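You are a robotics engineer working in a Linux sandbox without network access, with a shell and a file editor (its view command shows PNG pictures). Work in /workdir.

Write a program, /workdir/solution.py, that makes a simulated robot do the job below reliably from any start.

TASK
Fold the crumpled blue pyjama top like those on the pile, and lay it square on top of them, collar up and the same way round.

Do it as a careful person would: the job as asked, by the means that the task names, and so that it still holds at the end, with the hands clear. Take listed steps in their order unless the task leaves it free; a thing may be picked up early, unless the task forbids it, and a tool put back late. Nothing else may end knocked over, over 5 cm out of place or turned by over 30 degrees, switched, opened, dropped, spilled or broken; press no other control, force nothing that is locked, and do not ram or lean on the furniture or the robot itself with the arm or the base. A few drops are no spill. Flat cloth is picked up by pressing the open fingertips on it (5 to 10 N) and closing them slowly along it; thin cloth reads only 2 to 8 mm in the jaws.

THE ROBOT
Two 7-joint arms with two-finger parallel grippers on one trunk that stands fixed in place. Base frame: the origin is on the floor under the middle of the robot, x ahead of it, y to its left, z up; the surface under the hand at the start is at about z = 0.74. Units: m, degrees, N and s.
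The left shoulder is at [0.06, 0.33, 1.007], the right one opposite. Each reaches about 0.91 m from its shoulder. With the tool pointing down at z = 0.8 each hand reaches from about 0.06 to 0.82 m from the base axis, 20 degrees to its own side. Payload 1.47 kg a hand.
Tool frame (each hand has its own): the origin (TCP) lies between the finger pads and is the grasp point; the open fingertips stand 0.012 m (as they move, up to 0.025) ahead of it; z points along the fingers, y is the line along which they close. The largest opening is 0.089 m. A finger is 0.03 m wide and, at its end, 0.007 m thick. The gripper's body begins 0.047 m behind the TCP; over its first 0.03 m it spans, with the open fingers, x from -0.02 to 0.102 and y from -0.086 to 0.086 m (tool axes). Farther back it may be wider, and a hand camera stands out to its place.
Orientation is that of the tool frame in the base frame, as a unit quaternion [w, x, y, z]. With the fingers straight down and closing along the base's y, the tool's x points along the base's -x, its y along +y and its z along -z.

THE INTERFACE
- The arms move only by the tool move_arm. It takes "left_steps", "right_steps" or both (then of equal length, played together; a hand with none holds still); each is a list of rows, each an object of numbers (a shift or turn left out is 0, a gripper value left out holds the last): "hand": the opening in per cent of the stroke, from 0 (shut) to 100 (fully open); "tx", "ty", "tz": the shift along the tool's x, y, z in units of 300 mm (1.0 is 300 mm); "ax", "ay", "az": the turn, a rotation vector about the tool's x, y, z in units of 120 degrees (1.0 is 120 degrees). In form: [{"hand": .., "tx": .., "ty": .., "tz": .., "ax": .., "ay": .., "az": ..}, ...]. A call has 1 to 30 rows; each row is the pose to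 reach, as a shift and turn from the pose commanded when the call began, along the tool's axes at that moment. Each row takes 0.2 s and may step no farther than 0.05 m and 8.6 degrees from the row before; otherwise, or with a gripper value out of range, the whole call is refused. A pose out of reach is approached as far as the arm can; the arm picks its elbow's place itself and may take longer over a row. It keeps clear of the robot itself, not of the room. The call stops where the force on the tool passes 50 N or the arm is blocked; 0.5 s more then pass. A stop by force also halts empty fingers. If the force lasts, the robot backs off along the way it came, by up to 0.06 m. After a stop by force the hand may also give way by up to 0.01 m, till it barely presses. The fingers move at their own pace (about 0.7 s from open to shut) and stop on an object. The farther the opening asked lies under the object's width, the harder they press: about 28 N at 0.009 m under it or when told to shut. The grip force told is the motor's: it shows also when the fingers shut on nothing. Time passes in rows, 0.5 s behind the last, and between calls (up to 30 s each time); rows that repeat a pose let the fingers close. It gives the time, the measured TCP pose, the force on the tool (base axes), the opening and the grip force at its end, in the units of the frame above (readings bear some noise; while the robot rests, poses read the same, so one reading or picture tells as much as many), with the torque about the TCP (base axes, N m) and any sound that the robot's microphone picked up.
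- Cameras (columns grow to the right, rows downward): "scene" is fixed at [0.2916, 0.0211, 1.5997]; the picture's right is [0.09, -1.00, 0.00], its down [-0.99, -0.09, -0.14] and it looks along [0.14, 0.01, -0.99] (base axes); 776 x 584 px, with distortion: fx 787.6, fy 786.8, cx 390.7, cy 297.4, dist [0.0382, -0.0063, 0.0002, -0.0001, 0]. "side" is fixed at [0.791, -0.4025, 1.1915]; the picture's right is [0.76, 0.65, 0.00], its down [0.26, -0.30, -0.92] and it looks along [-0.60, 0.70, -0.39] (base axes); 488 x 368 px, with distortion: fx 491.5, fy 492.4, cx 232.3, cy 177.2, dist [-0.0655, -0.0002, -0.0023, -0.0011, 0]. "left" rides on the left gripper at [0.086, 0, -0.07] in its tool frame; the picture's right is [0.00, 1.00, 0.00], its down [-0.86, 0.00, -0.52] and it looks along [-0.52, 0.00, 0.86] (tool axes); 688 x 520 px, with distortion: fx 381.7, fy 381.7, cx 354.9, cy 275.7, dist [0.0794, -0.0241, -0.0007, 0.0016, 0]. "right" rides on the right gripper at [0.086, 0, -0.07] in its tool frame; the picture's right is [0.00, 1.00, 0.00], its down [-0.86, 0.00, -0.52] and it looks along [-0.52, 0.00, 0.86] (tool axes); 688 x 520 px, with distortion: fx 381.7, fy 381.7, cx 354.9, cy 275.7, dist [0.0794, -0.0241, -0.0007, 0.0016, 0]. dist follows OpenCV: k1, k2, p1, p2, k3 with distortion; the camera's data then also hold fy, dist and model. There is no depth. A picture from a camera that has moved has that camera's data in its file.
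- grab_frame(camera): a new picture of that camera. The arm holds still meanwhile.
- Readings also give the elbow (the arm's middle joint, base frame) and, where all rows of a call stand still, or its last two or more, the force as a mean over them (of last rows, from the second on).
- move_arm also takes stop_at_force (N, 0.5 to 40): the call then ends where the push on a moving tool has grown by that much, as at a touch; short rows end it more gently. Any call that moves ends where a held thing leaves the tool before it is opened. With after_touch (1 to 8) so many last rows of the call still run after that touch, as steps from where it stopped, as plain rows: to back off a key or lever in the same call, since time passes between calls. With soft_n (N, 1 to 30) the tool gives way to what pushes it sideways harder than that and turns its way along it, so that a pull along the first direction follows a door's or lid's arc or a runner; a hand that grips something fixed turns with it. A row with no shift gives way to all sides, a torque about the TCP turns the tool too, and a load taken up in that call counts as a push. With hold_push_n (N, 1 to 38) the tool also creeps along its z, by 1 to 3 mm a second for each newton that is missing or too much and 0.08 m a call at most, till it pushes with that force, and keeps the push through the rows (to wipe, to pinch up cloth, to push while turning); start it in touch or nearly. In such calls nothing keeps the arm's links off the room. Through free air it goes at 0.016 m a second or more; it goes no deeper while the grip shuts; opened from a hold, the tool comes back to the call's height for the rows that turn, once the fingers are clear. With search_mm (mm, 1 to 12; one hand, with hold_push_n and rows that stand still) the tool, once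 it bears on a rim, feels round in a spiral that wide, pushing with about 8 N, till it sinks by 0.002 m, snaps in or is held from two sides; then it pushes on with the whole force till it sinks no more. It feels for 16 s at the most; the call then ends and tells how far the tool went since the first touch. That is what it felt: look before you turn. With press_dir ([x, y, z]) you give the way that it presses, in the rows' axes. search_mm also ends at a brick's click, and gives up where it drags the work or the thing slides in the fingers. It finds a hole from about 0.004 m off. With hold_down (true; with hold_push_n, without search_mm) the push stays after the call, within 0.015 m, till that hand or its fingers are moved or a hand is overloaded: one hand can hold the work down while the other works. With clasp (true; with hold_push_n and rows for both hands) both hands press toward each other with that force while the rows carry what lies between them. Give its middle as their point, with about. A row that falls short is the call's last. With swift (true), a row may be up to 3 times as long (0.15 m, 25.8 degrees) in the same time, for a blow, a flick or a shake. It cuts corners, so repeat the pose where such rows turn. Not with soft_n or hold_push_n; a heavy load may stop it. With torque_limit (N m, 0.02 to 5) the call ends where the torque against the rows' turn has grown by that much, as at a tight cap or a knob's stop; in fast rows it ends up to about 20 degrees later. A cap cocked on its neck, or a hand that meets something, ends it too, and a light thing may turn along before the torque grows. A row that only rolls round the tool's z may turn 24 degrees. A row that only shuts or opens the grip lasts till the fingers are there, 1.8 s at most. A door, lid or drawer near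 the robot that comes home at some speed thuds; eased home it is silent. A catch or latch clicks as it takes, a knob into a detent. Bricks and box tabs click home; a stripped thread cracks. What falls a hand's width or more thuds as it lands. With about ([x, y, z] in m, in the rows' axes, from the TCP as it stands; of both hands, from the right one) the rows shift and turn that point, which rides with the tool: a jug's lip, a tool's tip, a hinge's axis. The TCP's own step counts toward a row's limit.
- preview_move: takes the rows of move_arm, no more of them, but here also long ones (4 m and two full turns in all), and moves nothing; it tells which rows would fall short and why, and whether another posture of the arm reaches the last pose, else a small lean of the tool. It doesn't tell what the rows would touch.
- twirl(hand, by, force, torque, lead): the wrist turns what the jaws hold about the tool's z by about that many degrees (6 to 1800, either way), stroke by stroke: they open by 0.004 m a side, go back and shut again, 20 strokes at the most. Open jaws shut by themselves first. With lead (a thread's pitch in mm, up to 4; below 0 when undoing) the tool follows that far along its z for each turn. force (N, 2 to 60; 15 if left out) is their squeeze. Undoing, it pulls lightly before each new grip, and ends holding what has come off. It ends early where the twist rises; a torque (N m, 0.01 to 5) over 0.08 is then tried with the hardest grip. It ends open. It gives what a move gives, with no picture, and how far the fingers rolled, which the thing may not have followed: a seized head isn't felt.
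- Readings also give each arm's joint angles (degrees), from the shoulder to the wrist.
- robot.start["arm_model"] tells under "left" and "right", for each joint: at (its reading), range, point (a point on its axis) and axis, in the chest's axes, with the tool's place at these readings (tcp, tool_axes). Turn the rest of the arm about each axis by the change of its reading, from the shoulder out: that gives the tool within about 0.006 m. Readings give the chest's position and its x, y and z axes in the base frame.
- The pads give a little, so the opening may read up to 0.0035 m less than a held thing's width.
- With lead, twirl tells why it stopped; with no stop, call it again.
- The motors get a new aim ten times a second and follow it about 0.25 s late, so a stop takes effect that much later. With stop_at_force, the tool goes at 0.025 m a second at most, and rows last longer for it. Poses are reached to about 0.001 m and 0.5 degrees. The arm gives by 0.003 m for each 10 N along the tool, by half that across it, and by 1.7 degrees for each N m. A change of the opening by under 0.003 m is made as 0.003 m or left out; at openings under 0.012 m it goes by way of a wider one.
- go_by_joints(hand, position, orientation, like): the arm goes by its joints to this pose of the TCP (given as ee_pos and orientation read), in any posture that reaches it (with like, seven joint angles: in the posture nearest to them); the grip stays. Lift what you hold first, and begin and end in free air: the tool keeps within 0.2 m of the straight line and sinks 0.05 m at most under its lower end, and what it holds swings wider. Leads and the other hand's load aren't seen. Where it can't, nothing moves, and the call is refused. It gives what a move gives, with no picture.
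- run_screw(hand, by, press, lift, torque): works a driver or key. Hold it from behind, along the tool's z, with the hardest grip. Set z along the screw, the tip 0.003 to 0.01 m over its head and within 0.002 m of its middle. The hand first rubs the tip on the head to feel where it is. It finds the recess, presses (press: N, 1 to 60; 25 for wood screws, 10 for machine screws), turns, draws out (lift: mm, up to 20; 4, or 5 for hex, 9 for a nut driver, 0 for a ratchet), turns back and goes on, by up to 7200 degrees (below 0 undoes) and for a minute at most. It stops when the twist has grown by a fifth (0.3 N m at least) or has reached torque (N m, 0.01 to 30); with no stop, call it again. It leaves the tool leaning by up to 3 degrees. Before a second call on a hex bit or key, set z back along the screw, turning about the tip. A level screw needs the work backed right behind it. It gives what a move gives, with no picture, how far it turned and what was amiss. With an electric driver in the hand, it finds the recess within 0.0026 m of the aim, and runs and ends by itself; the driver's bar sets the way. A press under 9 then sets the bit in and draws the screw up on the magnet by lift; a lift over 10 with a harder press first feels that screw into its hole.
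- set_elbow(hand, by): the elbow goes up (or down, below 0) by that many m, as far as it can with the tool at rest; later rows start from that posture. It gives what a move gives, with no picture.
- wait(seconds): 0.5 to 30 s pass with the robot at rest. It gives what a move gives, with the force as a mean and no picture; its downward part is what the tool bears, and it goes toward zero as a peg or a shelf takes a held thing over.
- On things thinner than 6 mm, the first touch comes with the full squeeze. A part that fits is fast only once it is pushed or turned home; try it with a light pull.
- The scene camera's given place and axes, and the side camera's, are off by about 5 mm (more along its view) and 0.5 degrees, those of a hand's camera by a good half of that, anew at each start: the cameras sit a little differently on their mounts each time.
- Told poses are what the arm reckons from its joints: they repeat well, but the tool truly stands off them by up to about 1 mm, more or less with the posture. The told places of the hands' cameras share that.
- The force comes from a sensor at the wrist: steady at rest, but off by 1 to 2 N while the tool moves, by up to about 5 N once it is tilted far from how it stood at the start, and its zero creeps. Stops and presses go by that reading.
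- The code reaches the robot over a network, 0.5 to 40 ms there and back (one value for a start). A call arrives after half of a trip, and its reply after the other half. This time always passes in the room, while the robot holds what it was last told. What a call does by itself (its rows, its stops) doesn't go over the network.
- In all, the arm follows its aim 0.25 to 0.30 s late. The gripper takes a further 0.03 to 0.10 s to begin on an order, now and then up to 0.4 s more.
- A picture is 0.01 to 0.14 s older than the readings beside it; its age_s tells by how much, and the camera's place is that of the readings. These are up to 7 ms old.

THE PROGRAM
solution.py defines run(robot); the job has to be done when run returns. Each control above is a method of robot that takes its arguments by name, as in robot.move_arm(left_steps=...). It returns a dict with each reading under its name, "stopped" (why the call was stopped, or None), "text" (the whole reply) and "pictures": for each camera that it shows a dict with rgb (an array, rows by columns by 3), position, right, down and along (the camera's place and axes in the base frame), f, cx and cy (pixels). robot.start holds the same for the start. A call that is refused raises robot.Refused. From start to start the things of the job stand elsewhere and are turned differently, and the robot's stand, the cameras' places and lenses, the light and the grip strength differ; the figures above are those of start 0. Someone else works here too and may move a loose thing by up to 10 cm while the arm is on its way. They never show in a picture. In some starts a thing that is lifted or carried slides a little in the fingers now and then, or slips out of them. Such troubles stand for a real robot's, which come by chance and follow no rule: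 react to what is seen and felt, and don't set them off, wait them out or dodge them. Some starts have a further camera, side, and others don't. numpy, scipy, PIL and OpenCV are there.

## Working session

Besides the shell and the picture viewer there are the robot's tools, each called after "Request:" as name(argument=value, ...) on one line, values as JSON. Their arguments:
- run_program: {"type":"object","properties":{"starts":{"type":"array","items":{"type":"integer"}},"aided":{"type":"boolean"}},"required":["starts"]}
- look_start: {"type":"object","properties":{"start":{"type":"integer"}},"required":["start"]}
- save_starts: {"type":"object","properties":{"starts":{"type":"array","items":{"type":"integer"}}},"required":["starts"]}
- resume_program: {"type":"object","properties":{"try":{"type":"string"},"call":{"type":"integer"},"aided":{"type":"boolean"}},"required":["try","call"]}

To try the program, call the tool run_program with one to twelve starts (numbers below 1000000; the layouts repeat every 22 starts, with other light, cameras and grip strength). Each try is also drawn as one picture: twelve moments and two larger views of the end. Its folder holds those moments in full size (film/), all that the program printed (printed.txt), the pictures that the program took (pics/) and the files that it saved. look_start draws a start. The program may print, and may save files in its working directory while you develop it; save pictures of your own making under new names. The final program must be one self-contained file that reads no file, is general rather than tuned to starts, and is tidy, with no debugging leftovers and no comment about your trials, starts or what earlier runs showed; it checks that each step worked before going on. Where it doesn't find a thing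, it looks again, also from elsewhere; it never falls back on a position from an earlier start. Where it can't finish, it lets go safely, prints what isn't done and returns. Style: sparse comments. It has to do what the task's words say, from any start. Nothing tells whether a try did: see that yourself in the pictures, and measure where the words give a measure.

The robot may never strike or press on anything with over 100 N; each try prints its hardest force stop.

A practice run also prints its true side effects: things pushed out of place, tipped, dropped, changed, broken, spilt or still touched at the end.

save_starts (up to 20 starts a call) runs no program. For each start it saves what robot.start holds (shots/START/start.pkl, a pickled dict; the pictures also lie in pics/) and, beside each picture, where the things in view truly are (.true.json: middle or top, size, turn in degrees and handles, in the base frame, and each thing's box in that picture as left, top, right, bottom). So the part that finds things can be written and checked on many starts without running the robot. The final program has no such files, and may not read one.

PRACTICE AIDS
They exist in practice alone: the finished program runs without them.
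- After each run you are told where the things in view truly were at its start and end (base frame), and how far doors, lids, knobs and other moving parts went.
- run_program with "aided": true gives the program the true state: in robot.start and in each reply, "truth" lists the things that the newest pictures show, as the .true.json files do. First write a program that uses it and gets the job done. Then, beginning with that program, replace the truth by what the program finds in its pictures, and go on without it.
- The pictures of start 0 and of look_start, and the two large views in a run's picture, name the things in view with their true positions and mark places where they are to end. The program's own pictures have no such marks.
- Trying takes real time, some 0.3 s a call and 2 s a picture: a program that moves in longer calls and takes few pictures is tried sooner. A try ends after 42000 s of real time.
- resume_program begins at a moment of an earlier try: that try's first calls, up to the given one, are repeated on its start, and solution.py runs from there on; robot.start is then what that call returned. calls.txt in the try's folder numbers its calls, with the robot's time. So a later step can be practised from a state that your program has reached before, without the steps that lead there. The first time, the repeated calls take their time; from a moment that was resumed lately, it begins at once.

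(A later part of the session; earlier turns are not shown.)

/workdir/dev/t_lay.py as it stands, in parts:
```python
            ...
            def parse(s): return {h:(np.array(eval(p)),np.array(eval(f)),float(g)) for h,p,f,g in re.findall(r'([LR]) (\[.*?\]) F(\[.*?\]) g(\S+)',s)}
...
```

```bash
cd /workdir; cat src/f_hands.py
```

```text
# ---------------------------------------------------------------- handling cloth

OPENING, LET_GO = 0.034, 0.024
PRESS = 7.5
MOST_PINCHES = 44
LAY_RUN = 0.07
FOLD_ROLL, LAY_ROLL = 40, 30
TURNS = np.arange(0, 360, 10)
HAND_CORNERS = np.array([[0, 0.066, -0.072], [0, -0.066, -0.072], [0.1, 0, -0.072]])
WITHDRAWAL = [(0, 0), (0, 0), (0.018, 0.009), (0.04, 0.026), (0.055, 0.06), (0.06, 0.1)]

Plan = collections.namedtuple('Plan', 'cost spots poses keys ends onward centre')


@dataclasses.dataclass
class Spot:
    """A place to pinch, with the way into the cloth and the line along which the jaws should close."""
    point: np.ndarray
    inward: np.ndarray
    closing: np.ndarray
    care: float = 0.3
    thickness: float = 0.005
    opening: float = OPENING
    roll: float = 0.0

    def shut(self, pose):
        """The pose after a pinch in which the inner finger has stayed in its place."""
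        jaws = tool_axes(pose)[0, :2, 1]
        return shifted(pose, jaws * np.clip(1.4 * jaws @ self.inward, -1, 1) * self.opening / 2)


@dataclasses.dataclass
class Hang:
    """Cloth on the hands: the held points, the outline and the way up, all in the cloth's own axes."""
    held: np.ndarray
    shape: np.ndarray
    upward: np.ndarray

    def depths(self):
        return self.held @ self.upward - (self.shape @ self.upward).min()

    def flipped(self):
        return Hang(*(part * [-1, 1] for part in (self.held, self.shape, self.upward)))


class Placements:
    """The ways in which cloth can lie on the free table; a call takes points of its own axes to each of them."""

    def __init__(self, bench):
        grid = np.meshgrid(np.arange(bench.edge + 0.08, 0.8, 0.015), np.arange(-0.4, 0.45, 0.02))
        places = np.stack(grid, -1).reshape(-1, 2)
        places = places[sample(bench.clear, places) < -0.07]
        self.centre, self.turn = np.repeat(places, len(TURNS), 0), np.tile(TURNS, len(places))

    def __call__(self, points):
        return self.centre + turned(np.atleast_2d(points)[:, None], self.turn)


def twisting(degrees):
    return (wrap(degrees) / 110) ** 4


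class Hands:
    """Pinching, laying and folding."""

    def __init__(self, arms, bench):
        self.arms, self.bench = arms, bench
        self.holding, self.released, self.pinches = set(), [], 0

    def just_held(self, point):
        return any(length(point - place) < 0.07 for place in self.released)

    def over_pile(self, poses):
        """Whether the gripper's body stays above the pile."""
        corners = poses[:, None, :3] + np.einsum('nij,kj->nki', tool_axes(poses), HAND_CORNERS)
        low = corners[corners[..., 2] < self.bench.pile_height + 0.006]
        return (sample(self.bench.off_pile, low[:, :2]) > 0.015).all()

    def feasible(self, poses, keys):
        """Whether the hands can come down on the poses and then follow the keys."""
        over = {h: self.arms.leaned(h, shifted(p, z=0.11))[0] for h, p in poses.items()}
        idle = {h: self.arms.parked(h) for h in HANDS if h not in poses}
        rows = self.arms.trace({h: [p, *keys[h]] for h, p in poses.items()}, over)
        return self.arms.feasible(rows, idle) and all(map(self.over_pile, rows.values()))

    def choices(self, spots, goals, turn=0.0):
        return {h: self.arms.grip_choices(h, s, self.bench.floor(s.point) + 0.01, goals[h], turn)
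                for h, s in spots.items()}

    def holds(self, hand):
        return self.arms.gap(hand) > 0.001

    def check_hold(self):
        if not all(self.holds(h) for h in self.holding):
            raise Trouble('the cloth is not in the fingers')

    def press_on(self, spots, poses):
        """Set the open fingertips on the spots, with a light push."""
        arms, resting = self.arms, {}
        for hand, pose in poses.items():
            spot = spots[hand]
            cloth = max(0.003, spot.thickness - spot.opening * abs(tool_axes(pose)[0, 2, 1]))
            resting[hand] = shifted(pose, z=self.bench.floor(spot.point) + cloth + overhang(pose, spot.opening) - pose[2])
        for hand in set(HANDS) - set(poses):
            arms.travel({hand: [arms.parked(hand)]})
        arms.travel({h: [shifted(p, z=0.11)] for h, p in resting.items()}, spot.opening)
        for hand in poses:
            arms.raise_elbow(hand)
        arms.move({h: [shifted(p, z=0.06)] for h, p in resting.items()})
        zero = {h: arms.force(h)[2] for h in poses}
        arms.move({h: [shifted(p, z=0.008), p] for h, p in resting.items()})
        for _ in range(20):
            push = {h: arms.force(h)[2] - zero[h] for h in poses}
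            if all(5 <= p <= 10 for p in push.values()):
                break
            arms.play({h: [shifted(arms.pose(h), z=-0.004 if p < 0.8 else (p - PRESS) * 0.0004)]
                       for h, p in push.items()})

    def pinch(self, spots, poses):
        if self.pinches == MOST_PINCHES:
            raise GiveUp('too many steps have failed')
        self.pinches += 1
        self.press_on(spots, poses)
        share, rows = np.array([0.25, 0.5, 0.75, 1, 1]), {}
        for hand, spot in spots.items():
            pose, gaps = self.arms.pose(hand), spot.opening * (1 - share)
            rows[hand] = pose + share[:, None] * (spot.shut(pose) - pose)
            rows[hand][:, 2] += [overhang(pose, max(gap, spot.thickness)) - overhang(pose, spot.opening) for gap in gaps]
        self.holding = set(poses)
        self.arms.play(rows, gaps)
        self.check_hold()

    def release(self, onward=np.zeros(2)):
        """Open a little and draw the fingers off the cloth, onward where the arms can."""
        arms = self.arms
        poses, self.holding = {h: arms.pose(h) for h in self.holding}, set()
        self.released = [pose[:2] for pose in poses.values()]
        for share in (1, 0.5, 0):
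            rows = {h: arms.leaned(h, [shifted(p, onward * share * far, z) for far, z in WITHDRAWAL])
                    for h, p in poses.items()}
            if arms.feasible(rows):
                break
        arms.play(rows, LET_GO + max(arms.gap(h) for h in poses) - 0.005)

    def set_down(self):
        """After a failed step: bring what is still held down on the free table and let go."""
        arms, bench = self.arms, self.bench
        try:
            for hand in [h for h in self.holding if not self.holds(h)]:
                self.holding.remove(hand)
                arms.move({hand: [shifted(arms.pose(hand), z=0.06)]}, 0.05)
                if self.holding and arms.pose(hand)[2] > bench.pile_height + 0.12:
                    arms.travel({hand: [arms.parked(hand)]})
            poses = {h: arms.pose(h) for h in self.holding}
            if poses and min(p[2] for p in poses.values()) > bench.pile_height + 0.06:
                middle = np.mean([p[:3] for p in poses.values()], 0)
                over = bench.workplace - middle[:2]
                arms.move({h: [shifted(p, over), shifted(p, over, bench.height + 0.08 - middle[2])]
                           for h, p in poses.items()})
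                bench.middle = bench.workplace
        except Trouble:
            pass
        if self.holding:
            with contextlib.suppress(Trouble):
                self.release()

    def attempt(self, step, plan):
        """Whether the step ran to its end; the hands are empty after it either way."""
        try:
            step(plan)
        except Trouble:
            self.set_down()
            return False
        return True

    def rolled(self, hand, pose, drag, roll):
        """The pose leaning back against the drag by about `roll`, with its sideways lean kept if the reach allows."""
        pitch, rolls = pose[4:] @ across(drag), np.arange(-40, 41, 5.0)
        poses = np.tile(pose, (len(rolls), 1))
        poses[:, 4:] = pitch * across(drag) - rolls[:, None] * drag
        poses = self.arms.leaned(hand, poses)
        return poses[np.argmin(((poses[:, 4:] @ across(drag) - pitch) / 10) ** 2 + ((poses[:, 4:] @ drag + roll) / 30) ** 2)]

    def let_go_pose(self, hand, pick, place, turn, drag, roll):
        limits = self.arms.bearing(hand, place) + np.array([-1, 1]) * (YAW_RANGE - 10)
        pose = self.rolled(hand, np.r_[place, np.clip(pick[3] + turn, *limits), turned(pick[4:], turn)], drag, roll)
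        return shifted(pose, z=overhang(pose, LET_GO))

    def route(self, picks, ends, drag, depths, floor):
        """Key poses from the pinch up to a free hang, from where the cloth is drawn out along `drag`."""
        tops, short = {}, max(depths.values()) < 0.25
        for hand, end in ends.items():
            top = shifted(end, -drag * (depths[hand] + LAY_RUN), floor + depths[hand] + 0.035 - end[2])
            tops[hand] = self.rolled(hand, top, drag, 0)
        before, after = (np.mean([p[:2] for p in poses.values()], 0) for poses in (picks, tops))
        stages = ((0, 0.3), (0.03, 1), (0.5, 1), (1, 1)) if short else ((0.03, 0.2), (0.25, 0.65), (0.6, 0.95), (1, 1))
        keys = {}
        for hand, pick in picks.items():
            a, b = pick[:2] - before, tops[hand][:2] - after
            keys[hand] = []
            for share, rise in stages:
                key = pick + share * (tops[hand] - pick)
                key[4:] = pick[4:] + rise * (tops[hand][4:] - pick[4:])
                key[:2] = before + share * (after - before) + (
                    max(length(a) - 0.006 * rise, 0) * way(heading(a) + share * wrap(heading(b) - heading(a))))
                key[2] = pick[2] + rise * (tops[hand][2] - pick[2])
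                keys[hand].append(key)
        return keys

    def plan_carry(self, hand, spot, place, turn, drag, depth):
        """A pinch and a path that lay a folded edge on the pile, as level in the fingers as it was taken."""
        arms, floor = self.arms, self.bench.pile_height
        for cost, poses in arms.grips(self.choices({hand: spot}, {hand: place}, turn), 12):
            pick = spot.shut(poses[hand])
            axes = Rotation.from_euler('z', turn, degrees=True).as_matrix() @ tool_axes(pick)[0]
            rolled = math.degrees(math.atan2(-axes[:2, 2] @ drag, -axes[2, 2]))
            for roll in range(LAY_ROLL, -36, -5):
                tipping = Rotation.from_rotvec(np.r_[across(drag), 0] * (roll - rolled), degrees=True).as_matrix()
                end = pose_of(np.r_[place, floor + 0.007 + spot.thickness], tipping @ axes, pick[3] + turn)
                end = shifted(end, z=overhang(end, LET_GO))
                if abs(arms.leaned(hand, end) - end).max() < 1:
                    keys = self.route({hand: pick}, {hand: end}, drag, {hand: depth}, floor)
                    if self.feasible({hand: pick}, {hand: keys[hand] + [end, shifted(end, z=0.09)]}):
                        cost += ((LAY_ROLL - roll) / 30) ** 2 + arms.strain(hand, place, floor)
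                        return Plan(cost, {hand: spot}, poses, keys, {hand: end}, drag, self.bench.pile.centre)
        return None

    def plan_move(self, spots, places, turn, drag, depths):
        """Pinch poses and paths that lay the spots at the places on the table, or None."""
        floor = self.bench.height
        for cost, poses in self.arms.grips(self.choices(spots, places, turn)):
            picks = {h: spots[h].shut(p) for h, p in poses.items()}
            for roll in (LAY_ROLL, 0):
                ends = {h: self.let_go_pose(h, p, np.r_[places[h], floor + 0.007 + spots[h].thickness], turn, drag, roll)
                        for h, p in picks.items()}
                keys = self.route(picks, ends, drag, depths, floor)
                if self.feasible(picks, {h: keys[h] + [ends[h], shifted(ends[h], z=0.09)] for h in keys}):
                    return Plan(cost, spots, poses, keys, ends, drag, None)
        return None

    def lay_costs(self, hang, place):
        """For each order of the hands: what it costs to draw the hanging cloth out into each placement."""
        arms, bench = self.arms, self.bench
        rim, ends = place(np.vstack([hang.shape, resample(hang.shape, 0.07)])), place(hang.held)
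        drag, high = turned(hang.upward, place.turn), bench.height + hang.depths().max()
        tops = ends - drag * (hang.depths()[:, None, None] + LAY_RUN)
        trail = np.vstack([rim - drag * LAY_RUN, rim])
        cost = (excess(sample(bench.clear, trail) + 0.015, 0.015).max(0) + bench.off_table_sides(tops).max(0)
                + excess(sample(bench.roomy, ends) + 0.1, 0.02).max(0)
                + excess(bench.edge + 0.02 - rim[..., 0], 0.04).max(0)
                + (trail[..., 0].min(0) < bench.edge) * (drag[:, 1] / 0.3) ** 2
                + 50 * ((ends[..., 0] < bench.edge + 0.02) | (sample(bench.clear, ends) > -0.015)).any(0))
        if len(ends) == 1:
            return {(h,): cost + arms.strain(h, ends[0], bench.height) + 0.5 * arms.strain(h, tops[0], high)
                    + excess(bench.edge + 0.12 - tops[0][:, 0], 0.03) for h in HANDS}
        return {HANDS[::order]: cost + 0.5 * arms.pair_strain(*ends[::order], bench.height)
                + 0.3 * arms.pair_strain(*(ends[::order] + 0.05 * drag), bench.height).clip(0, 20)
                + 0.3 * arms.pair_strain(*tops[::order], high) for order in (1, -1)}

    def plan_lay(self, spots, place, hangs):
        """The best way to hang the cloth from the spots and lay it out; each hang comes with what each placement costs later."""
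        options, picks = [], np.array([spot.point for spot in spots])
        for hang, later in hangs:
            ends = place(hang.held)
            twist = wrap(heading(ends[0] - ends[-1]) - heading(picks[0] - picks[-1]))
            for hands, cost in self.lay_costs(hang, place).items():
                cost = cost + later + twisting(twist) + (
                    self.arms.pair_strain(**dict(zip(hands, picks))) if len(hands) == 2 else self.arms.strain(*hands, *picks))
                for _ in range(8):
                    k = np.argmin(cost)
                    options.append((cost[k], hands, hang, k, twist[k]))
                    cost = np.where(length(ends - ends[:, k:k + 1]).max(0) < 0.035, np.inf, cost)
        for cost, hands, hang, k, twist in sorted(options, key=lambda option: option[0]):
            plan = cost < 200 and self.plan_move(dict(zip(hands, spots)), dict(zip(hands, place(hang.held)[:, k])), twist,
                                                 turned(hang.upward, place.turn[k]), dict(zip(hands, hang.depths())))
            if plan:
                return plan._replace(cost=cost + 0.5 * plan.cost, centre=place(hang.shape.mean(0))[0, k])
        return None

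    def stretch(self, ends):
        """Draw the hands apart till the cloth between them is taut; the ends are brought to that width."""
        arms = self.arms

        def span(poses):
            return poses['left'][:3] - poses['right'][:3]

        def widened(poses, width):
            change = unit(span(poses)) * (width - length(span(poses))) / 2
            return {h: shifted(p, SIDE[h] * change[:2], SIDE[h] * change[2]) for h, p in poses.items()}

        slack = None
        while True:
            now = {h: arms.pose(h) for h in HANDS}
            width = length(span(now))
            pull = (arms.force('right') - arms.force('left')) @ unit(span(now)) / 2
            slack = min(pull, 0.2) if slack is None else slack
            wider, last = widened(now, width + 0.028), widened(ends, width + 0.028)
            if (pull > slack + 0.55 or width > 0.47 or not arms.feasible(arms.trace({h: [wider[h], last[h]] for h in HANDS}))
                    or any(p[0] < self.bench.edge or sample(self.bench.clear, p[None, :2])[0] > 0 for p in last.values())):
                return widened(ends, width - np.clip((pull - slack - 0.7) * 0.012, 0, 0.022))
            arms.move({h: [p] for h, p in wider.items()})
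            self.check_hold()

    def lay(self, plan):
        arms = self.arms
        self.pinch(plan.spots, plan.poses)
        arms.move(plan.keys)
        self.check_hold()
        ends = self.stretch(plan.ends) if len(plan.ends) == 2 else plan.ends
        arms.move({h: [end] for h, end in ends.items()})
        self.check_hold()
        self.bench.middle = plan.centre
        self.release(plan.onward)

    def arc(self, hand, pick, origin, normal, height, roll, pull):
        radius = max((pick[:2] - origin) @ normal - 0.015 * abs(way(pick[3]) @ normal), 0.04)
        place = np.r_[pick[:2] + (pull - 2 * radius) * normal, self.bench.height + height]
        end = self.let_go_pose(hand, pick, place, 0.0, -normal, roll)
        start, keys = np.r_[pick[:2], self.bench.height + 0.01, pick[3:]], []
        for angle in np.radians(np.arange(30, 181, 30)):
            key = start + (end - start) * angle / math.pi
            key[:2] = pick[:2] + normal * (pull - radius * (1 - math.cos(angle)))
            keys.append(shifted(key, z=min(0.75 * radius + 0.01, radius) * math.sin(angle)))
        return [shifted(keys[0], -pull * normal)] + keys if pull else keys

    def plan_fold(self, spots, origin, normal, height, pull=0.0):
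        """Pinch poses and arcs that turn the flap on the normal's side over the line through the origin.

        With `pull` the whole cloth is first drawn that far along the normal.
        """
        plans = []
        for hands in itertools.permutations(HANDS, len(spots)):
            taken = dict(zip(hands, spots))
            goals = {h: mirrored(s.point, normal, origin @ normal) + pull * normal for h, s in taken.items()}
            for (cost, poses), roll in itertools.product(self.arms.grips(self.choices(taken, goals), 10), (FOLD_ROLL, 0)):
                picks = {h: taken[h].shut(p) for h, p in poses.items()}
                keys = {h: self.arc(h, p, origin, normal, height, roll, pull) for h, p in picks.items()}
                if self.feasible(picks, {h: k + [shifted(k[-1], z=0.09)] for h, k in keys.items()}):
                    cost += sum(self.arms.strain(h, goal, self.bench.height) for h, goal in goals.items()).clip(0, 8) / 2
                    plans.append(Plan(cost, taken, poses, keys, None, -normal, None))
                    break
        return min(plans, key=lambda plan: plan.cost, default=None)

    def fold(self, plan):
        self.pinch(plan.spots, plan.poses)
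        self.arms.move(plan.keys, step=0.035)
        self.check_hold()
        self.release(plan.onward)
```

```bash
cd /workdir; cat src/g_spread.py src/h_job.py; cat dev/debug.py dev/ids0.py dev/x3.py dev/ab.py
```

```text
# ---------------------------------------------------------------- spreading

NEARLY_FLAT = 0.112
HEM, CUFFS = (('hem', 1), ('hem', -1)), (('cuff', 1), ('cuff', -1))
SIDES = {side: (('hem', side), ('cuff', side)) for side in (1, -1)}
# For each pair of corners that the top can hang from: the way up, the chance that it then comes to lie flat,
# and how far its corners are spoilt after that.
Hold = collections.namedtuple('Hold', 'upward flat spoils')
HOLDS = {SIDES[1]: Hold(way(-7), 0.85, dict.fromkeys(SIDES[1], 0.4)),
         SIDES[-1]: Hold(way(187), 0.85, dict.fromkeys(SIDES[-1], 0.4)),
         HEM: Hold(way(-90), 0.6, dict.fromkeys(HEM + CUFFS, 0.4)),
         CUFFS: Hold(way(90), 0.0, dict.fromkeys(CUFFS, 2.5))}
HELD_AT = {'hem': np.array([0.132, -0.184]), 'cuff': np.array([0.207, 0.108])}
STEP_COST, FLAW_COST = 12, {'hem': 14, 'cuff': 10}
STRIP = np.array([[0.23, 0], [0.03, 0.08], [-0.23, 0.05], [-0.23, -0.05], [0.03, -0.08]])
PULLS = (0.0, 0.06, 0.12, 0.18)
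TIP_INSET, EDGE_INSET = 0.022, 0.013
NECK_RIM = FINE_RIM[(abs(FINE_RIM[:, 0]) < 0.1) & (FINE_RIM[:, 1] > 0)]
HEM_RIM = FINE_RIM[(abs(FINE_RIM[:, 0]) < 0.07) & (FINE_RIM[:, 1] < 0)]


def spot_inside(blob, tip, inward, closing=None, inset=TIP_INSET, **more):
    """A spot just inside a tip of the cloth, and on the table."""
    depths = np.arange(inset, 0.1, 0.003)
    points = tip + depths[:, None] * inward
    good = (points[:, 0] > blob.brink + 0.02) & (sample(blob.distance, points) < -0.008)
    return Spot(points[np.argmax(good)], inward, inward if closing is None else closing, **more)


def pulling(distance):
    return 15 * distance + (distance > 0)


def opposite(names):
    return tuple((kind, -side) for kind, side in names)


def turned_over(names):
    """The hold by which the same corners are known once the top lies on its other face."""
    return opposite(names) if opposite(names) in HOLDS else names


def held_points(names):
    return np.array([HELD_AT[kind] * [side, 1] for kind, side in names])


def hang_from(held, upward):
    return Hang(held, folded(PATTERN, upward, (held @ upward).max() + 0.04), upward)


class Outlook:
    """For each placement of the spread top: what the rest of the job is likely to cost."""

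    def __init__(self, arms, bench, hands):
        self.arms, self.bench = arms, bench
        self.place = place = Placements(bench)
        self.folding = self.folding_strain(place)
        lays, picks, lines, holds = {}, {}, {}, {}
        for names, hold in HOLDS.items():
            costs = hands.lay_costs(hang_from(held_points(names), hold.upward), place)
            points, hanging = self.corner_picks(place, names)
            for order in (1, -1):
                pair = names[::order]
                holds[pair], lays[pair] = names, costs[HANDS[::order]]
                picks[pair] = arms.pair_strain(*points[::order]) + hanging
                lines[pair] = TURNS + heading(np.subtract(*held_points(pair)))
        self.onward = {state: np.full(len(place.turn), 80.0) for state in itertools.product(HOLDS, (0, 1))}
        for _ in range(4):
            best = {(pair, down): (lays[pair] + self.rest(names, down, HOLDS[names].flat)).reshape(-1, len(TURNS)).min(0)
                    for pair, names in holds.items() for down in (0, 1)}
            steps = {}
            for pair, down in best:
                cost = np.min([(best[laid, face] + twisting(lines[laid] - lines[pair][:, None])).min(1)
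                               for laid, face in ((pair, down), (opposite(pair), 1 - down))], 0)
                steps[pair, down] = STEP_COST + picks[pair] + np.resize(cost, len(place.turn))
            self.onward = {(names, down): np.min(
                [steps[pair, down] + sum(FLAW_COST[n[0]] * HOLDS[names].spoils.get(n, 0) for n in pair) for pair in holds], 0)
                for names, down in self.onward}

    def rest(self, names, down, flat):
        """The cost after a hold, given the chances that the top then lies face down and flat."""
        face_up, face_down = self.onward[names, 0], self.onward[names, 1]
        return (1 - down) * face_up + down * (flat * np.minimum(self.folding, face_down) + (1 - flat) * face_down)

    def two_hands(self, picks, goals=None):
        """The strain of two hands pinching at a pair of points and going on to another, whichever hand takes which."""
        def strain(order):
            onward = 0 if goals is None else self.arms.pair_strain(*goals[::order], self.bench.height)
            return self.arms.pair_strain(*picks[::order]) + 0.5 * onward
        return np.minimum(strain(1), strain(-1))

    def one_hand(self, picks, goals):
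        return np.minimum(*(self.arms.strain(h, picks) + 0.5 * self.arms.strain(h, goals, self.bench.height)
                            for h in HANDS))

    def nearness(self, shape):
        reach = np.minimum(*(self.arms.strain(h, self.place(shape)) for h in HANDS)).clip(0, 6).max(0)
        return reach + excess(length(self.place.centre - self.bench.workplace), 0.08)

    def corner_picks(self, place, names):
        """Where the corners of a flat top are pinched, and a cost for what of them hangs over the brink."""
        points = place(held_points(names) * 1.05)
        hanging = np.maximum(self.bench.edge + 0.025 - points[..., 0], 0)
        points[..., 0] += hanging
        return points, sum(excess(part, 0.008 if kind == 'hem' else 0.025) for part, (kind, _) in zip(hanging, names))

    def folding_strain(self, place):
        def pair(half, along):
            return place([[half, along], [-half, along]])
        cost = np.min([self.two_hands(pair(0.064, -0.195), pair(0.064, 0.15 - pull)) + pulling(pull)
                       + self.bench.crease_strain(pair(0.09, -0.02 - pull))
                       + self.one_hand(pair(0, -pull)[0], self.bench.pile.centre).clip(0, 20)
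                       + 50 * (pair(0.064, -0.16 - pull)[..., 0].min(0) < 0.23) for pull in PULLS], 0)
        for side, names in SIDES.items():
            (picks, hanging), goals = self.corner_picks(place, names), place([[side * 0.03, -0.19], [-side * 0.02, 0.11]])
            cost += hanging + np.minimum(self.two_hands(picks, goals), 8 + self.one_hand(picks, goals).sum(0))
        return cost + excess(self.bench.edge + 0.02 - pair(0.14, 0.175)[..., 0], 0.01).max(0)


def roughness(fit):
    """The cost of folding the top as it lies; tucked sleeves and a turned-up hem end inside the bundle."""
    hem, cuffs = (fit.missing([CORNERS[n][0] for n in names]) for names in (HEM, CUFFS))
    return (excess(hem - 0.02, 0.008).sum() + excess(cuffs - 0.025, 0.011).sum() + excess(fit.error - 0.6, 0.08)
            + excess(fit.missing(HEM_RIM).max() - 0.012, 0.007) + excess(fit.missing(NECK_RIM).max() - 0.008, 0.0015))


class Spreader:
    """Works on the top till it lies flat, face down and within reach."""

    def __init__(self, arms, bench, hands):
        self.arms, self.bench, self.hands = arms, bench, hands
        self.moves, self.misses = [], 0
        self.chance = np.random.default_rng(0)

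    def corner_spot(self, fit, name, upward):
        """The spot at a corner, the point of the pattern that is then held, and how far the corner is spoilt."""
        corner, inward = CORNERS[name]
        creased = abs(fit.crease_distance(corner)) < 0.04
        tucked = name[0] == 'cuff' and not creased and fit.missing(corner)[0] > 0.025
        if tucked:
            inward = np.array([-0.8 * name[1], -0.6])
        guess = fit.place(corner)
        way_in = unit(fit.place(corner + 0.03 * inward) - guess)
        tip = fit.blob.corner(guess, way_in, 0.08 if tucked else 0.045)
        if creased:
            spot = spot_inside(fit.blob, tip, fit.blob.inward(tip))
            return spot, corner + 0.04 * inward, 2
        if name[0] == 'hem':
            spot = spot_inside(fit.blob, tip, way_in, unit(guess - fit.place(corner - 0.02 * upward)), care=0.6)
        else:
            spot = spot_inside(fit.blob, tip, way_in)
        held = fit.own(spot.point + 0.012 * way_in)
        if fit.crease_distance(corner) > 0:
            held = mirrored(held, fit.normal, fit.offset)
        short = length(spot.point - guess) - TIP_INSET
        return spot, held, np.clip((short - 0.012) / 0.03, 0.4 * self.hands.just_held(spot.point), 1)

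    def plan_hold(self, outlook, fit, names):
        """Hang the top from two of its corners and lay it out."""
        inside = [CORNERS[n][0] + 0.02 * CORNERS[n][1] for n in names]
        if any(fit.doubled(p) and abs(fit.crease_distance(p)) > 0.04 for p in inside):
            return None
        hold, front = HOLDS[names], fit.front_chance()
        spots, held, flaws = zip(*(self.corner_spot(fit, n, hold.upward) for n in names))
        hang, flat = hang_from(np.array(held), hold.upward), hold.flat * (1 - 0.45 * max(flaws))
        plan = self.hands.plan_lay(spots, outlook.place, [(hang, outlook.rest(names, 1 - front, flat)),
                                                          (hang.flipped(), outlook.rest(turned_over(names), front, flat))])
        spoilt = sum(FLAW_COST[kind] * flaw for (kind, _), flaw in zip(names, flaws))
        return plan and plan._replace(cost=STEP_COST + plan.cost + spoilt + 4 * self.moves[-4:].count(names))

    def plan_pair(self, outlook, blob, tips):
        """Hang the cloth from two tips of which nothing more is known."""
        spots = [spot_inside(blob, tip, blob.inward(tip), thickness=0.007) for tip in tips]
        half, depth = (0.23, 0.33) if length(tips[0] - tips[1]) > 0.36 else (0.21, 0.43)
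        shape = np.array([[half, 0], [0.15, -depth], [-0.15, -depth], [-half, 0]]) + [0, 0.11]
        later = outlook.nearness(shape) + 0.5 * outlook.rest(CUFFS, 0.5, 0)
        return self.hands.plan_lay(spots, outlook.place, [(Hang(shape[[0, 3]], shape, way(90)), later)])

    def plan_strip(self, outlook, blob, tip):
        """Hang the cloth from one tip and draw it out long."""
        later = outlook.two_hands(outlook.place([[0.23, 0], [-0.19, 0]])) + 0.5 * outlook.nearness(STRIP)
        spot = spot_inside(blob, tip, blob.inward(tip), thickness=0.007)
        return self.hands.plan_lay([spot], outlook.place, [(Hang(STRIP[:1], STRIP, way(0)), later)])

    def untangle(self, outlook, blob):
        """For a top whose lie isn't understood: draw it out from a fresh tip, then hang it from both ends."""
        ends, before = blob.ends(), self.moves[-1] if self.moves else None
        if length(ends[1] - ends[0]) > {'strip': 0.3, 'ends': np.inf, None: np.inf}.get(before, 0.4):
            plan = self.plan_pair(outlook, blob, ends)
            if plan:
                return 'ends', plan
        tips = [tip for tip, _, _ in blob.tips()] + list(ends)
        doubt = min(0.02 * len(self.moves), 0.4)
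        tips.sort(key=lambda tip: 0.1 * self.hands.just_held(tip)
                  - length(tip - blob.centre) * self.chance.uniform(1 - doubt, 1))
        for tip in tips + list(blob.outline[::20]):
            plan = self.plan_strip(outlook, blob, tip)
            if plan:
                return 'strip', plan
        raise GiveUp('no part of the top is within reach')

    def next_move(self, blob, foldable):
        """The kind of step that is due, with its plan or, for folding, the fit."""
        outlook, fit, folding = Outlook(self.arms, self.bench, self.hands), Fit.flat(blob), np.inf
        if blob.area < NEARLY_FLAT or fit.error > 1.4 or fit.worst > 0.09:
            fit = Fit.creased(blob)
            if fit.error > 0.7 or fit.worst > 0.06 or not fit.agrees():
                return self.untangle(outlook, blob)
        elif blob.motif is None and foldable(fit):
            folding = roughness(fit) + outlook.folding_strain(lambda points: fit.place(points)[:, None])[0] - 6 * self.misses
            self.misses += 1
        plans = [(names, plan) for names in HOLDS if (plan := self.plan_hold(outlook, fit, names))]
        if folding < min([90] + [plan.cost for _, plan in plans]):
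            return 'fold', fit
        return min(plans, key=lambda pair: pair[1].cost) if plans else self.untangle(outlook, blob)

    def spread(self, foldable):
        self.misses = 0
        while True:
            kind, plan = self.next_move(self.bench.look(), foldable)
            self.moves.append(kind)
            if kind == 'fold':
                return plan
            self.hands.attempt(self.hands.lay, plan)


# ---------------------------------------------------------------- folding and stacking

LAST_FRESH_START = 32
SIZE_MARGIN = np.array([0.012, 0.008])
SIDE_BULGE, END_BULGE = 0.009, 0.007
TAPER = np.array([-0.022, 0.005])
FOLD_GRIP = 0.017


class Job:
    def __init__(self, robot):
        self.arms = Arms(robot)
        self.bench = Bench(robot, self.arms)
        self.hands = Hands(self.arms, self.bench)
        self.spreader = Spreader(self.arms, self.bench, self.hands)

    def size(self):
        """The length and width to fold to; the pile's rounded edges make it look a little smaller."""
        return np.array([self.bench.pile.length, self.bench.pile.width]) + SIZE_MARGIN

    def leeway(self):
        """A factor on the limits that grows as the steps run out."""
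        return np.interp(self.hands.pinches, [14, LAST_FRESH_START], [1.0, 1.3])

    def flap_spots(self, fit, origin, normal, least):
        """Spots at the cuff and the hem corner of a side, as far as they still lie beyond the crease."""
        blob, lengthwise = fit.blob, way(fit.turn + 90)
        beyond, along = (blob.outline - origin) @ normal, fit.own(blob.outline)[:, 1]
        spots = []
        sleeve, hem = (beyond > least) & (along > 0), (beyond > least) & (along < -0.08)
        if sleeve.any():
            tip = blob.outline[sleeve][np.argmax((beyond + 0.15 * along)[sleeve])]
            spots.append(spot_inside(blob, tip, unit(-normal - 0.4 * lengthwise), normal, care=0.6))
        if hem.any():
            tip = blob.outline[hem][np.argmax((beyond - 0.7 * along)[hem])]
            spots.append(spot_inside(blob, tip + 0.018 * lengthwise, -normal, inset=EDGE_INSET, care=0.6))
        return spots

    def fold_side(self, fit, side, half_widths, height):
        """Fold one side over, with both hands or corner by corner; the half widths are those at hem and shoulder."""
        for tries in range(5):
            origin, upper = fit.place(np.c_[side * half_widths, [HEM_LINE, COLLAR_LINE]])
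            normal = -side * across(unit(upper - origin))
            spots = self.flap_spots(fit, origin, normal, 0.035 if tries else 0.02)
            if not spots:
                return fit
            plans = (self.hands.plan_fold(some, origin + SIDE_BULGE * normal, normal, height)
                     for some in [spots] + [[spot] for spot in spots])
            plan = next((plan for plan in plans if plan and (plan.cost < 10 or len(plan.spots) == 1)), None)
            if not plan:
                raise Trouble('a side is out of reach')
            self.hands.attempt(self.hands.fold, plan)
< truncated lines 280-304 >
...ling(pull) + self.bench.crease_strain(corners)))
        return min(plans, key=lambda plan: plan.cost, default=None)

    def foldable(self, fit):
        return self.plan_half(fit.place([0, HEM_LINE]), way(fit.turn + 90), self.size()[1] + TAPER[0],
                              fit.place([0, COLLAR_LINE + END_BULGE - self.size()[0]])) is not None

    def check_strip(self, strip):
        sides = [strip.blob.edge(strip.place(0.1), s * across(strip.axis), 0.14)[0] for s in (1, -1)]
        misfit = max(abs(length(sides[0] - sides[1]) + 0.004 - self.size()[1]) / 0.021, strip.spill / 0.024,
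                     abs(strip.length - COLLAR_LINE + HEM_LINE) / 0.05, (1 - strip.fill) / 0.13)
        if misfit > self.leeway() and self.hands.pinches < LAST_FRESH_START:
            raise Trouble('the sides are not folded to the width of the pile')

    def fold_in_half(self, strip):
        for _ in range(3):
            self.check_strip(strip)
            upper = max(self.size()[0], strip.length / 2 + 0.012) - END_BULGE
            (left, _), (right, _) = (strip.blob.edge(strip.place(0.04 - strip.length / 2), s * across(strip.axis), 0.05)
                                     for s in (1, -1))
            hem = strip.place(-strip.length / 2, strip.own((left + right) / 2)[1])
            plan = self.plan_half(hem, strip.axis, length(left - right), strip.place(strip.length / 2 - upper))
            if not plan:
                raise Trouble('the hem is out of reach')
            self.hands.attempt(self.hands.fold, plan)
            strip = Box(self.bench.look(0.014), strip.axis)
            if strip.length < 0.3:
                return strip
        raise Trouble('the hem does not stay folded')

    def plan_carry(self, bundle, aim):
        """Take the bundle by its folded edge, let it hang and lay it on the pile with the printed half up."""
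        pile = self.bench.pile
        spot = Spot(bundle.place(0.006 - bundle.length / 2), bundle.axis, bundle.axis,
                    care=5, thickness=0.012, opening=0.05, roll=24)
        axis = way(heading(pile.axis) + aim[2])
        place = pile.place(*aim[:2]) + (FOLD_GRIP - bundle.length / 2) * axis
        turn = wrap(heading(axis) - heading(bundle.axis) + 180 * (bundle.blob.motif is None))
        plans = [self.hands.plan_carry(hand, spot, place, some, -axis, bundle.length - 0.03)
                 for hand in HANDS for some in (turn, turn - math.copysign(360, turn))]
        if not any(plans):
            raise Trouble('the folded top is out of reach')
        return min(filter(None, plans), key=lambda plan: plan.cost)

    def shape_fault(self, bundle):
        """How far the bundle is from a neat one of the pile's size; the limit is 1."""
        return max(abs([bundle.length, bundle.width] - self.size()).max() / 0.021,
                   bundle.spill / 0.012, (1 - bundle.fill) / 0.13)

    def place_fault(self, top):
        """How far the top is from lying square on the pile, front up and collar to collar; the limit is 1."""
        if top.blob.motif is None:
            return np.inf
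        pile, half = self.bench.pile, self.size() / 2
        motif = top.own(top.blob.motif) - [top.length / 2 - COLLAR_LINE + MOTIF[1], 0]
        return max((abs(pile.own(top.blob.outline)) - half).max() / 0.012,
                   (half - abs(pile.own(top.corners()))).max() / 0.018,
                   abs(wrap(heading(top.axis) - heading(pile.axis))) / 6, abs(motif).max() / 0.028)

    def stack(self, bundle):
        bench, aim = self.bench, np.zeros(3)
        bench.measure_pile(bench.pile.centre)
        for tries in range(5):
            if self.shape_fault(bundle) > 1.8 - 0.3 * min(tries, 2) and self.hands.pinches < LAST_FRESH_START:
                break
            laid = self.hands.attempt(self.hands.lay, self.plan_carry(bundle, aim))
            if not laid and bundle.blob.motif is None:
                bundle = Box(bench.look(0.014), bundle.axis)
                continue
            bundle = bench.look_on_pile()
            if max(self.shape_fault(bundle), self.place_fault(bundle)) < max(self.leeway(), 1 + 0.07 * tries):
                return
            if bundle.blob.motif is None:
                break
            off = np.r_[bench.pile.own(bundle.centre), wrap(heading(bundle.axis) - heading(bench.pile.axis))]
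            aim -= laid * 0.5 * np.clip(off, [-0.02, -0.015, -6], [0.02, 0.015, 6])
        raise Trouble('the top does not lie neatly on the pile')

    def run(self):
        surveyed = False
        for _ in range(8):
            try:
                if not surveyed:
                    self.bench.survey()
                    surveyed = True
                return self.stack(self.fold_in_half(self.fold_sides(self.spreader.spread(self.foldable))))
            except Trouble as trouble:
                reason = trouble
                self.hands.set_down()
            if self.hands.pinches >= LAST_FRESH_START:
                break
        raise GiveUp(reason)


def run(robot):
    job = Job(robot)
    try:
        job.run()
    except (GiveUp, Trouble, robot.Refused) as reason:
        job.hands.set_down()
        print('The top is not folded and stacked:', reason)


# ================================================================ development only
import time as _time
import traceback as _traceback
_T0 = _time.time()
_LAST = {'n': 0, 'truth': {}, 'dir': '.'}


def note(*a):
    with open(_LAST['dir'] + '/log.txt', 'a') as f:
        print(*a, file=f)


def r3(v, n=3):
    return np.round(np.asarray(v, float), n).tolist()


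class Spy:
    def __init__(self, robot):
        self.r, self.start, self.Refused, self.calls, self.t = robot, robot.start, robot.Refused, 0, 0
        self.keep(robot.start)

    def keep(self, s):
        for t in s.get('truth') or []:
            _LAST['truth'][t['name']] = t

    def __getattr__(self, name):
        def call(**kw):
            try:
                s = getattr(self.r, name)(**kw)
            except self.Refused as e:
                note('   REFUSED', name, e)
                raise
            self.calls += 1
            self.keep(s)
            self.t = s.get('time_s', self.t)
            if name != 'grab_frame':
                hs = [h for h in HANDS if h + '_steps' in kw or kw.get('hand') == h]
                n = len(kw.get(hs[0] + '_steps', []))
                note(f"   #{self.calls} {self.t:.1f}s r{_time.time() - _T0:.0f} {name[:4]}{n}", *(
                    f"{h[0].upper()} {r3(s[h + '_ee_pos'])} F{r3(s[h + '_ft_force'], 1)} g{s[h + '_finger_gap'] * 1000:.1f} q{[int(v) for v in s[h + '_joint angles']]}" for h in hs),
                    'STOP ' + s['stopped'] if s['stopped'] else '')
                extra = [l[:160] for l in s['text'].split('\n') if l and not l.startswith(('left_', 'right_', 'chest', 'time_s', 'left joints', 'right joints', 'truth', 'stopped', 'stops so far'))]
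                if extra:
                    note('      ', extra)
            return s
        return call


def truth_blue():
    return _LAST['truth'].get('blue pyjama top')


def colour(view):
    return np.dstack([view.layer(lambda c: c[..., k].astype(np.float32)) for k in (2, 1, 0)]).astype(np.uint8)


def save_map(im, tag, centre=None):
    _LAST['n'] += 1
    if centre is not None:
        c = int(np.clip(to_cells(centre)[0], 230, im.shape[1] - 230))
        im = im[10:450, c - 230:c + 230]
    cv2.imwrite(f"{_LAST['dir']}/m{_LAST['n']:02d}_{tag}.png", im[::-1, ::-1])


def spy_on(cls, name, after=None, before=None):
    inner = getattr(cls, name)

    def outer(self, *a, **kw):
        if before:
            before(self, *a, **kw)
        out = inner(self, *a, **kw)
        if after:
            after(self, out, *a, **kw)
        return out
    setattr(cls, name, outer)


def _found(self, out, pictures, measure, z, name):
    view, blob = out
    _LAST['view'], _LAST['blob'] = view, blob
    t = truth_blue()
    note(f'FOUND {name} pics {len(view.pictures)} z {z:.3f} area {blob.area:.4f} centre', r3(blob.centre), 'long', r3(length(np.diff(blob.ends(), axis=0))))
    im = colour(view)
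    _LAST['im'] = im.copy()
    if t and name != 'pile':
        note('   truth', {k: v for k, v in t.items() if k not in ('name', 'box')})
    save_map(im, name[:4], blob.centre)
    np.savez_compressed(f"{_LAST['dir']}/m{_LAST['n']:02d}.npz", mask=blob.mask)


def _fitted(self, out, blob, guess, errors):
    note(f'FIT n{len(errors)} motif {blob.motif is not None} err {self.error:.2f} worst {self.worst:.3f} centre', r3(self.centre), f'turn {self.turn:.1f} crease {heading(self.normal):.0f} offset {self.offset:.3f}')
    _LAST['fit'] = self


def _boxed(self, out, blob, axis):
    note(f'BOX centre {r3(self.centre)} axis {heading(self.axis):.1f} w {self.width:.3f} l {self.length:.3f} fill {self.fill:.2f} spill {self.spill:.3f}')


def short(poses):
    return ' '.join(f"{h[0].upper()}({p[0]:.3f},{p[1]:.3f} {p[3]:.0f} {p[4]:.0f},{p[5]:.0f})" for h, p in sorted(poses.items()))


def _planned(self, plan, *a, **kw):
    note('ACT cost', round(float(plan.cost), 1), _LAST.pop('kind', ''), short(plan.poses), '->', short(plan.ends or {h: k[-1] for h, k in plan.keys.items()}), f'on {heading(plan.onward):.0f} keys {len(next(iter(plan.keys.values())))} r{_time.time() - _T0:.0f}')
    im = _LAST['im'].copy()
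    fit = _LAST.pop('fit', None)
    if fit:
        cv2.polylines(im, [np.int32(to_cells(fit.place(resample(PATTERN, 0.004))))], True, (0, 255, 255), 1)
    for h, p in plan.poses.items():
        col = (0, 0, 255) if h == 'left' else (0, 255, 0)
        for s in (1, -1):
            f = p[:2] + s * across(way(p[3])) * plan.spots[h].opening / 2
            cv2.polylines(im, [np.int32(to_cells([f - 0.015 * way(p[3]), f + 0.015 * way(p[3])]))], False, col, 2)
        path = [p] + list(plan.keys[h]) + ([plan.ends[h]] if plan.ends else [])
        cv2.polylines(im, [np.int32(to_cells(np.array(path)[:, :2]))], False, col, 1)
    save_map(im, 'act', _LAST['blob'].centre)


def _surveyed(self, out):
    note('SURVEY edge', r3(self.edge), 'height', r3(self.height, 4), 'pile', r3(self.pile_height, 4), _LAST['truth'].get('folded green pyjama top'))
    save_map(np.uint8(self.clear < 0) * 200, 'clear')


spy_on(Bench, 'find', _found)
spy_on(Bench, 'survey', _surveyed)
spy_on(Fit, '__init__', _fitted)
spy_on(Box, '__init__', _boxed)
spy_on(Hands, 'lay', before=_planned)
spy_on(Hands, 'fold', before=_planned)
spy_on(Spreader, 'untangle', lambda self, out, o, blob: _LAST.pop('fit', None))
spy_on(Spreader, 'next_move', lambda self, out, *a: _LAST.update(kind=out[0] if isinstance(out[0], str) else '+'.join(k + str(s) for k, s in out[0])))
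spy_on(Spreader, 'plan_hold', lambda self, out, o, fit, names: note('   hold', names, 'front', round(float(fit.front_chance()), 2), out and round(float(out.cost), 1), 'flaws', [_LAST.get('flaws', {}).get(n) for n in names]))
spy_on(Job, 'foldable', lambda self, out, fit: note('READY foldable', out, 'rough', r3(roughness(fit), 1), 'corners', r3(fit.missing([c for c, _ in CORNERS.values()])), 'neck', r3(fit.missing(NECK_RIM).max()), 'hem', r3(fit.missing(HEM_RIM).max())))
spy_on(Hands, 'set_down', before=lambda self: note('SET DOWN', _traceback.format_exc().strip().split('\n')[-1]))
spy_on(Job, 'shape_fault', lambda self, out, b: note('   shape fault', r3(out, 2)))
spy_on(Job, 'place_fault', lambda self, out, t: note('   place fault', r3(out, 2), 'off', r3(self.bench.pile.own(t.centre)), r3(wrap(heading(t.axis) - heading(self.bench.pile.axis)), 1),
       'out', r3((abs(self.bench.pile.own(t.blob.outline)) - self.size() / 2).max(0)), 'in', r3((self.size() / 2 - abs(self.bench.pile.own(t.corners()))).max(0)),
       'motif', t.blob.motif is not None and r3(t.own(t.blob.motif) - [t.length / 2 - COLLAR_LINE + MOTIF[1], 0])))
spy_on(Spreader, 'corner_spot', lambda self, out, fit, name, up: _LAST.setdefault('flaws', {}).update({name: round(float(out[2]), 1)}))
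_run = run


def run(robot):
    spy = Spy(robot)
    try:
        (experiment if 'experiment' in globals() else _run)(spy)
    except Exception:
        note(_traceback.format_exc())
        print('crash', _traceback.format_exc().strip().split('\n')[-1])
    note('END', spy.t, truth_blue())
IDS = {0: [0.4225, 0.1883, 1.0206, 0.4502, -0.109, 1.0499], 1: [0.3961, 0.504, 1.0573, 0.4598, 0.0497, 1.0126], 2: [0.4297, 0.1716, 1.0031, 0.4346, -0.1586, 1.0547], 3: [0.3535, 0.1693, 1.0951, 0.417, -0.2003, 1.0191], 4: [0.4016, 0.2297, 1.0579, 0.4288, -0.1746, 1.0075], 5: [0.4942, 0.3484, 1.0389, 0.5076, -0.0801, 1.0699], 6: [0.4297, 0.1718, 1.0664, 0.437, -0.1528, 1.0504], 7: [0.4995, 0.3356, 1.038, 0.3798, -0.0951, 1.0774], 8: [0.3621, 0.149, 1.1041, 0.3706, -0.1266, 1.0788], 9: [0.4625, 0.0142, 1.03, 0.4624, -0.4758, 1.0638], 10: [0.438, 0.1501, 1.0392, 0.3685, -0.1324, 1.094], 11: [0.4429, 0.4631, 1.021, 0.4627, -0.0112, 1.0071], 12: [0.4277, 0.3156, 1.0277, 0.4626, -0.0128, 0.9974], 13: [0.3691, 0.131, 1.103, 0.427, -0.1787, 1.0052], 14: [0.3783, 0.389, 1.103, 0.4602, -0.0511, 1.0142], 15: [0.4508, 0.1059, 1.0497, 0.4154, -0.2039, 1.0259], 16: [0.4418, 0.1381, 0.9988, 0.4192, -0.1964, 1.0529], 17: [0.4517, 0.2055, 1.0487, 0.4349, -0.1598, 1.0611], 18: [0.4552, 0.2459, 1.0891, 0.4293, -0.1734, 1.0213], 19: [0.4985, 0.3385, 1.0231, 0.3862, -0.0641, 1.0611], 20: [0.4627, -0.0057, 1.0746, 0.4799, -0.4234, 1.0826], 21: [0.5158, -0.0253, 0.9968, 0.3598, -0.4128, 1.0915]}


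def start_id(s):
    v = np.array(list(s['left_ee_pos']) + list(s['right_ee_pos']))
    return min(IDS, key=lambda i: np.linalg.norm(v - IDS[i]))


def extra_pictures(robot, tag=''):
    for cam in ('scene', 'side'):
        if cam in robot.start['pictures'] and type(robot.r).__name__ != 'Mock':
            robot.grab_frame(camera=cam)
    note('PICS', tag, robot.calls)


CAP = 7000


def _timed(self, *a, **kw):
    if _time.time() - _T0 > CAP:
        raise GiveUp('time')


spy_on(Hands, 'pinch', before=_timed)
spy_on(Hands, 'release', before=lambda self, *a: extra_pictures(self.arms.robot, 'before release'))
spy_on(Hands, 'stretch', after=lambda self, out, ends: extra_pictures(self.arms.robot, 'hang'))
spy_on(Job, 'fold_sides', before=lambda self, fit: (note('FLAT at call', self.arms.robot.calls), extra_pictures(self.arms.robot, 'flat')))
spy_on(Job, 'fold_in_half', before=lambda self, strip: (note('STRIP at call', self.arms.robot.calls), extra_pictures(self.arms.robot, 'strip')))
spy_on(Job, 'stack', before=lambda self, b: (note('BUNDLE at call', self.arms.robot.calls), extra_pictures(self.arms.robot, 'bundle')),
       after=lambda self, out, b: note('DONE'))
spy_on(Bench, 'look_on_pile', after=lambda self, out: extra_pictures(self.robot, 'placed'))


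def _diagonal(self, out, fit, name, upward):
    if start_id(self.arms.robot.start) in DIAGONAL and name[0] == 'hem' and upward[1] < -0.9:
        out[0].closing = out[0].inward


DIAGONAL = (1, 9, 3)
spy_on(Spreader, 'corner_spot', _diagonal)
```

```bash
cd /workdir; ./build.sh /tmp/t.py dev/debug.py dev/ids0.py dev/x3.py dev/ab.py; python -c "import ast;ast.parse(open('/tmp/t.py').read())"; cp /tmp/t.py solution.py; sed -n 48,82p src/h_job.py
```

```text
            plans = (self.hands.plan_fold(some, origin + SIDE_BULGE * normal, normal, height)
                     for some in [spots] + [[spot] for spot in spots])
            plan = next((plan for plan in plans if plan and (plan.cost < 10 or len(plan.spots) == 1)), None)
            if not plan:
                raise Trouble('a side is out of reach')
            self.hands.attempt(self.hands.fold, plan)
            fit = fit.followed(self.bench.look(0.008), origin, normal)
            if fit.error > 0.7:
                raise Trouble('the top has lost its shape')
        raise Trouble('a side does not stay folded')

    def fold_sides(self, fit):
        """Fold both sides in, a little farther at the hem so that the lower half will lie hidden."""
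        half_widths = (self.size()[1] + TAPER) / 2
        side = 1 if way(fit.turn)[0] < 0 else -1
        fit = self.fold_side(fit, side, half_widths, 0.012)
        crease, _ = fit.blob.edge(fit.place([0, 0.09]), side * way(fit.turn), 0.16)
        short = np.clip(np.interp(0.09, [HEM_LINE, COLLAR_LINE], half_widths) - abs(fit.own(crease)[0]), -0.016, 0.016)
        fit = self.fold_side(fit, -side, half_widths + 0.5 * short, 0.017)
        return Box(fit.blob, way(fit.turn + 90))

    def plan_half(self, hem, axis, width, crease):
        """Both hands turn the hem up, after drawing the strip hemward if they couldn't reach the collar else."""
        spots = [Spot(hem + EDGE_INSET * axis + aside * across(axis), axis, axis, care=1.0, thickness=0.008)
                 for aside in (width / 2 - 0.017, 0.017 - width / 2)]
        plans = []
        for pull in PULLS:
            corners = crease - pull * axis + np.outer([0.09, -0.09], across(axis))
            plan = self.hands.plan_fold(spots, crease, -axis, 0.024, pull)
            if plan and sample(self.bench.clear, corners).max() < 0 and corners[:, 0].min() > self.bench.edge + 0.02:
                plans.append(plan._replace(cost=plan.cost + pulling(pull) + self.bench.crease_strain(corners)))
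        return min(plans, key=lambda plan: plan.cost, default=None)

    def foldable(self, fit):
        return self.plan_half(fit.place([0, HEM_LINE]), way(fit.turn + 90), self.size()[1] + TAPER[0],
```

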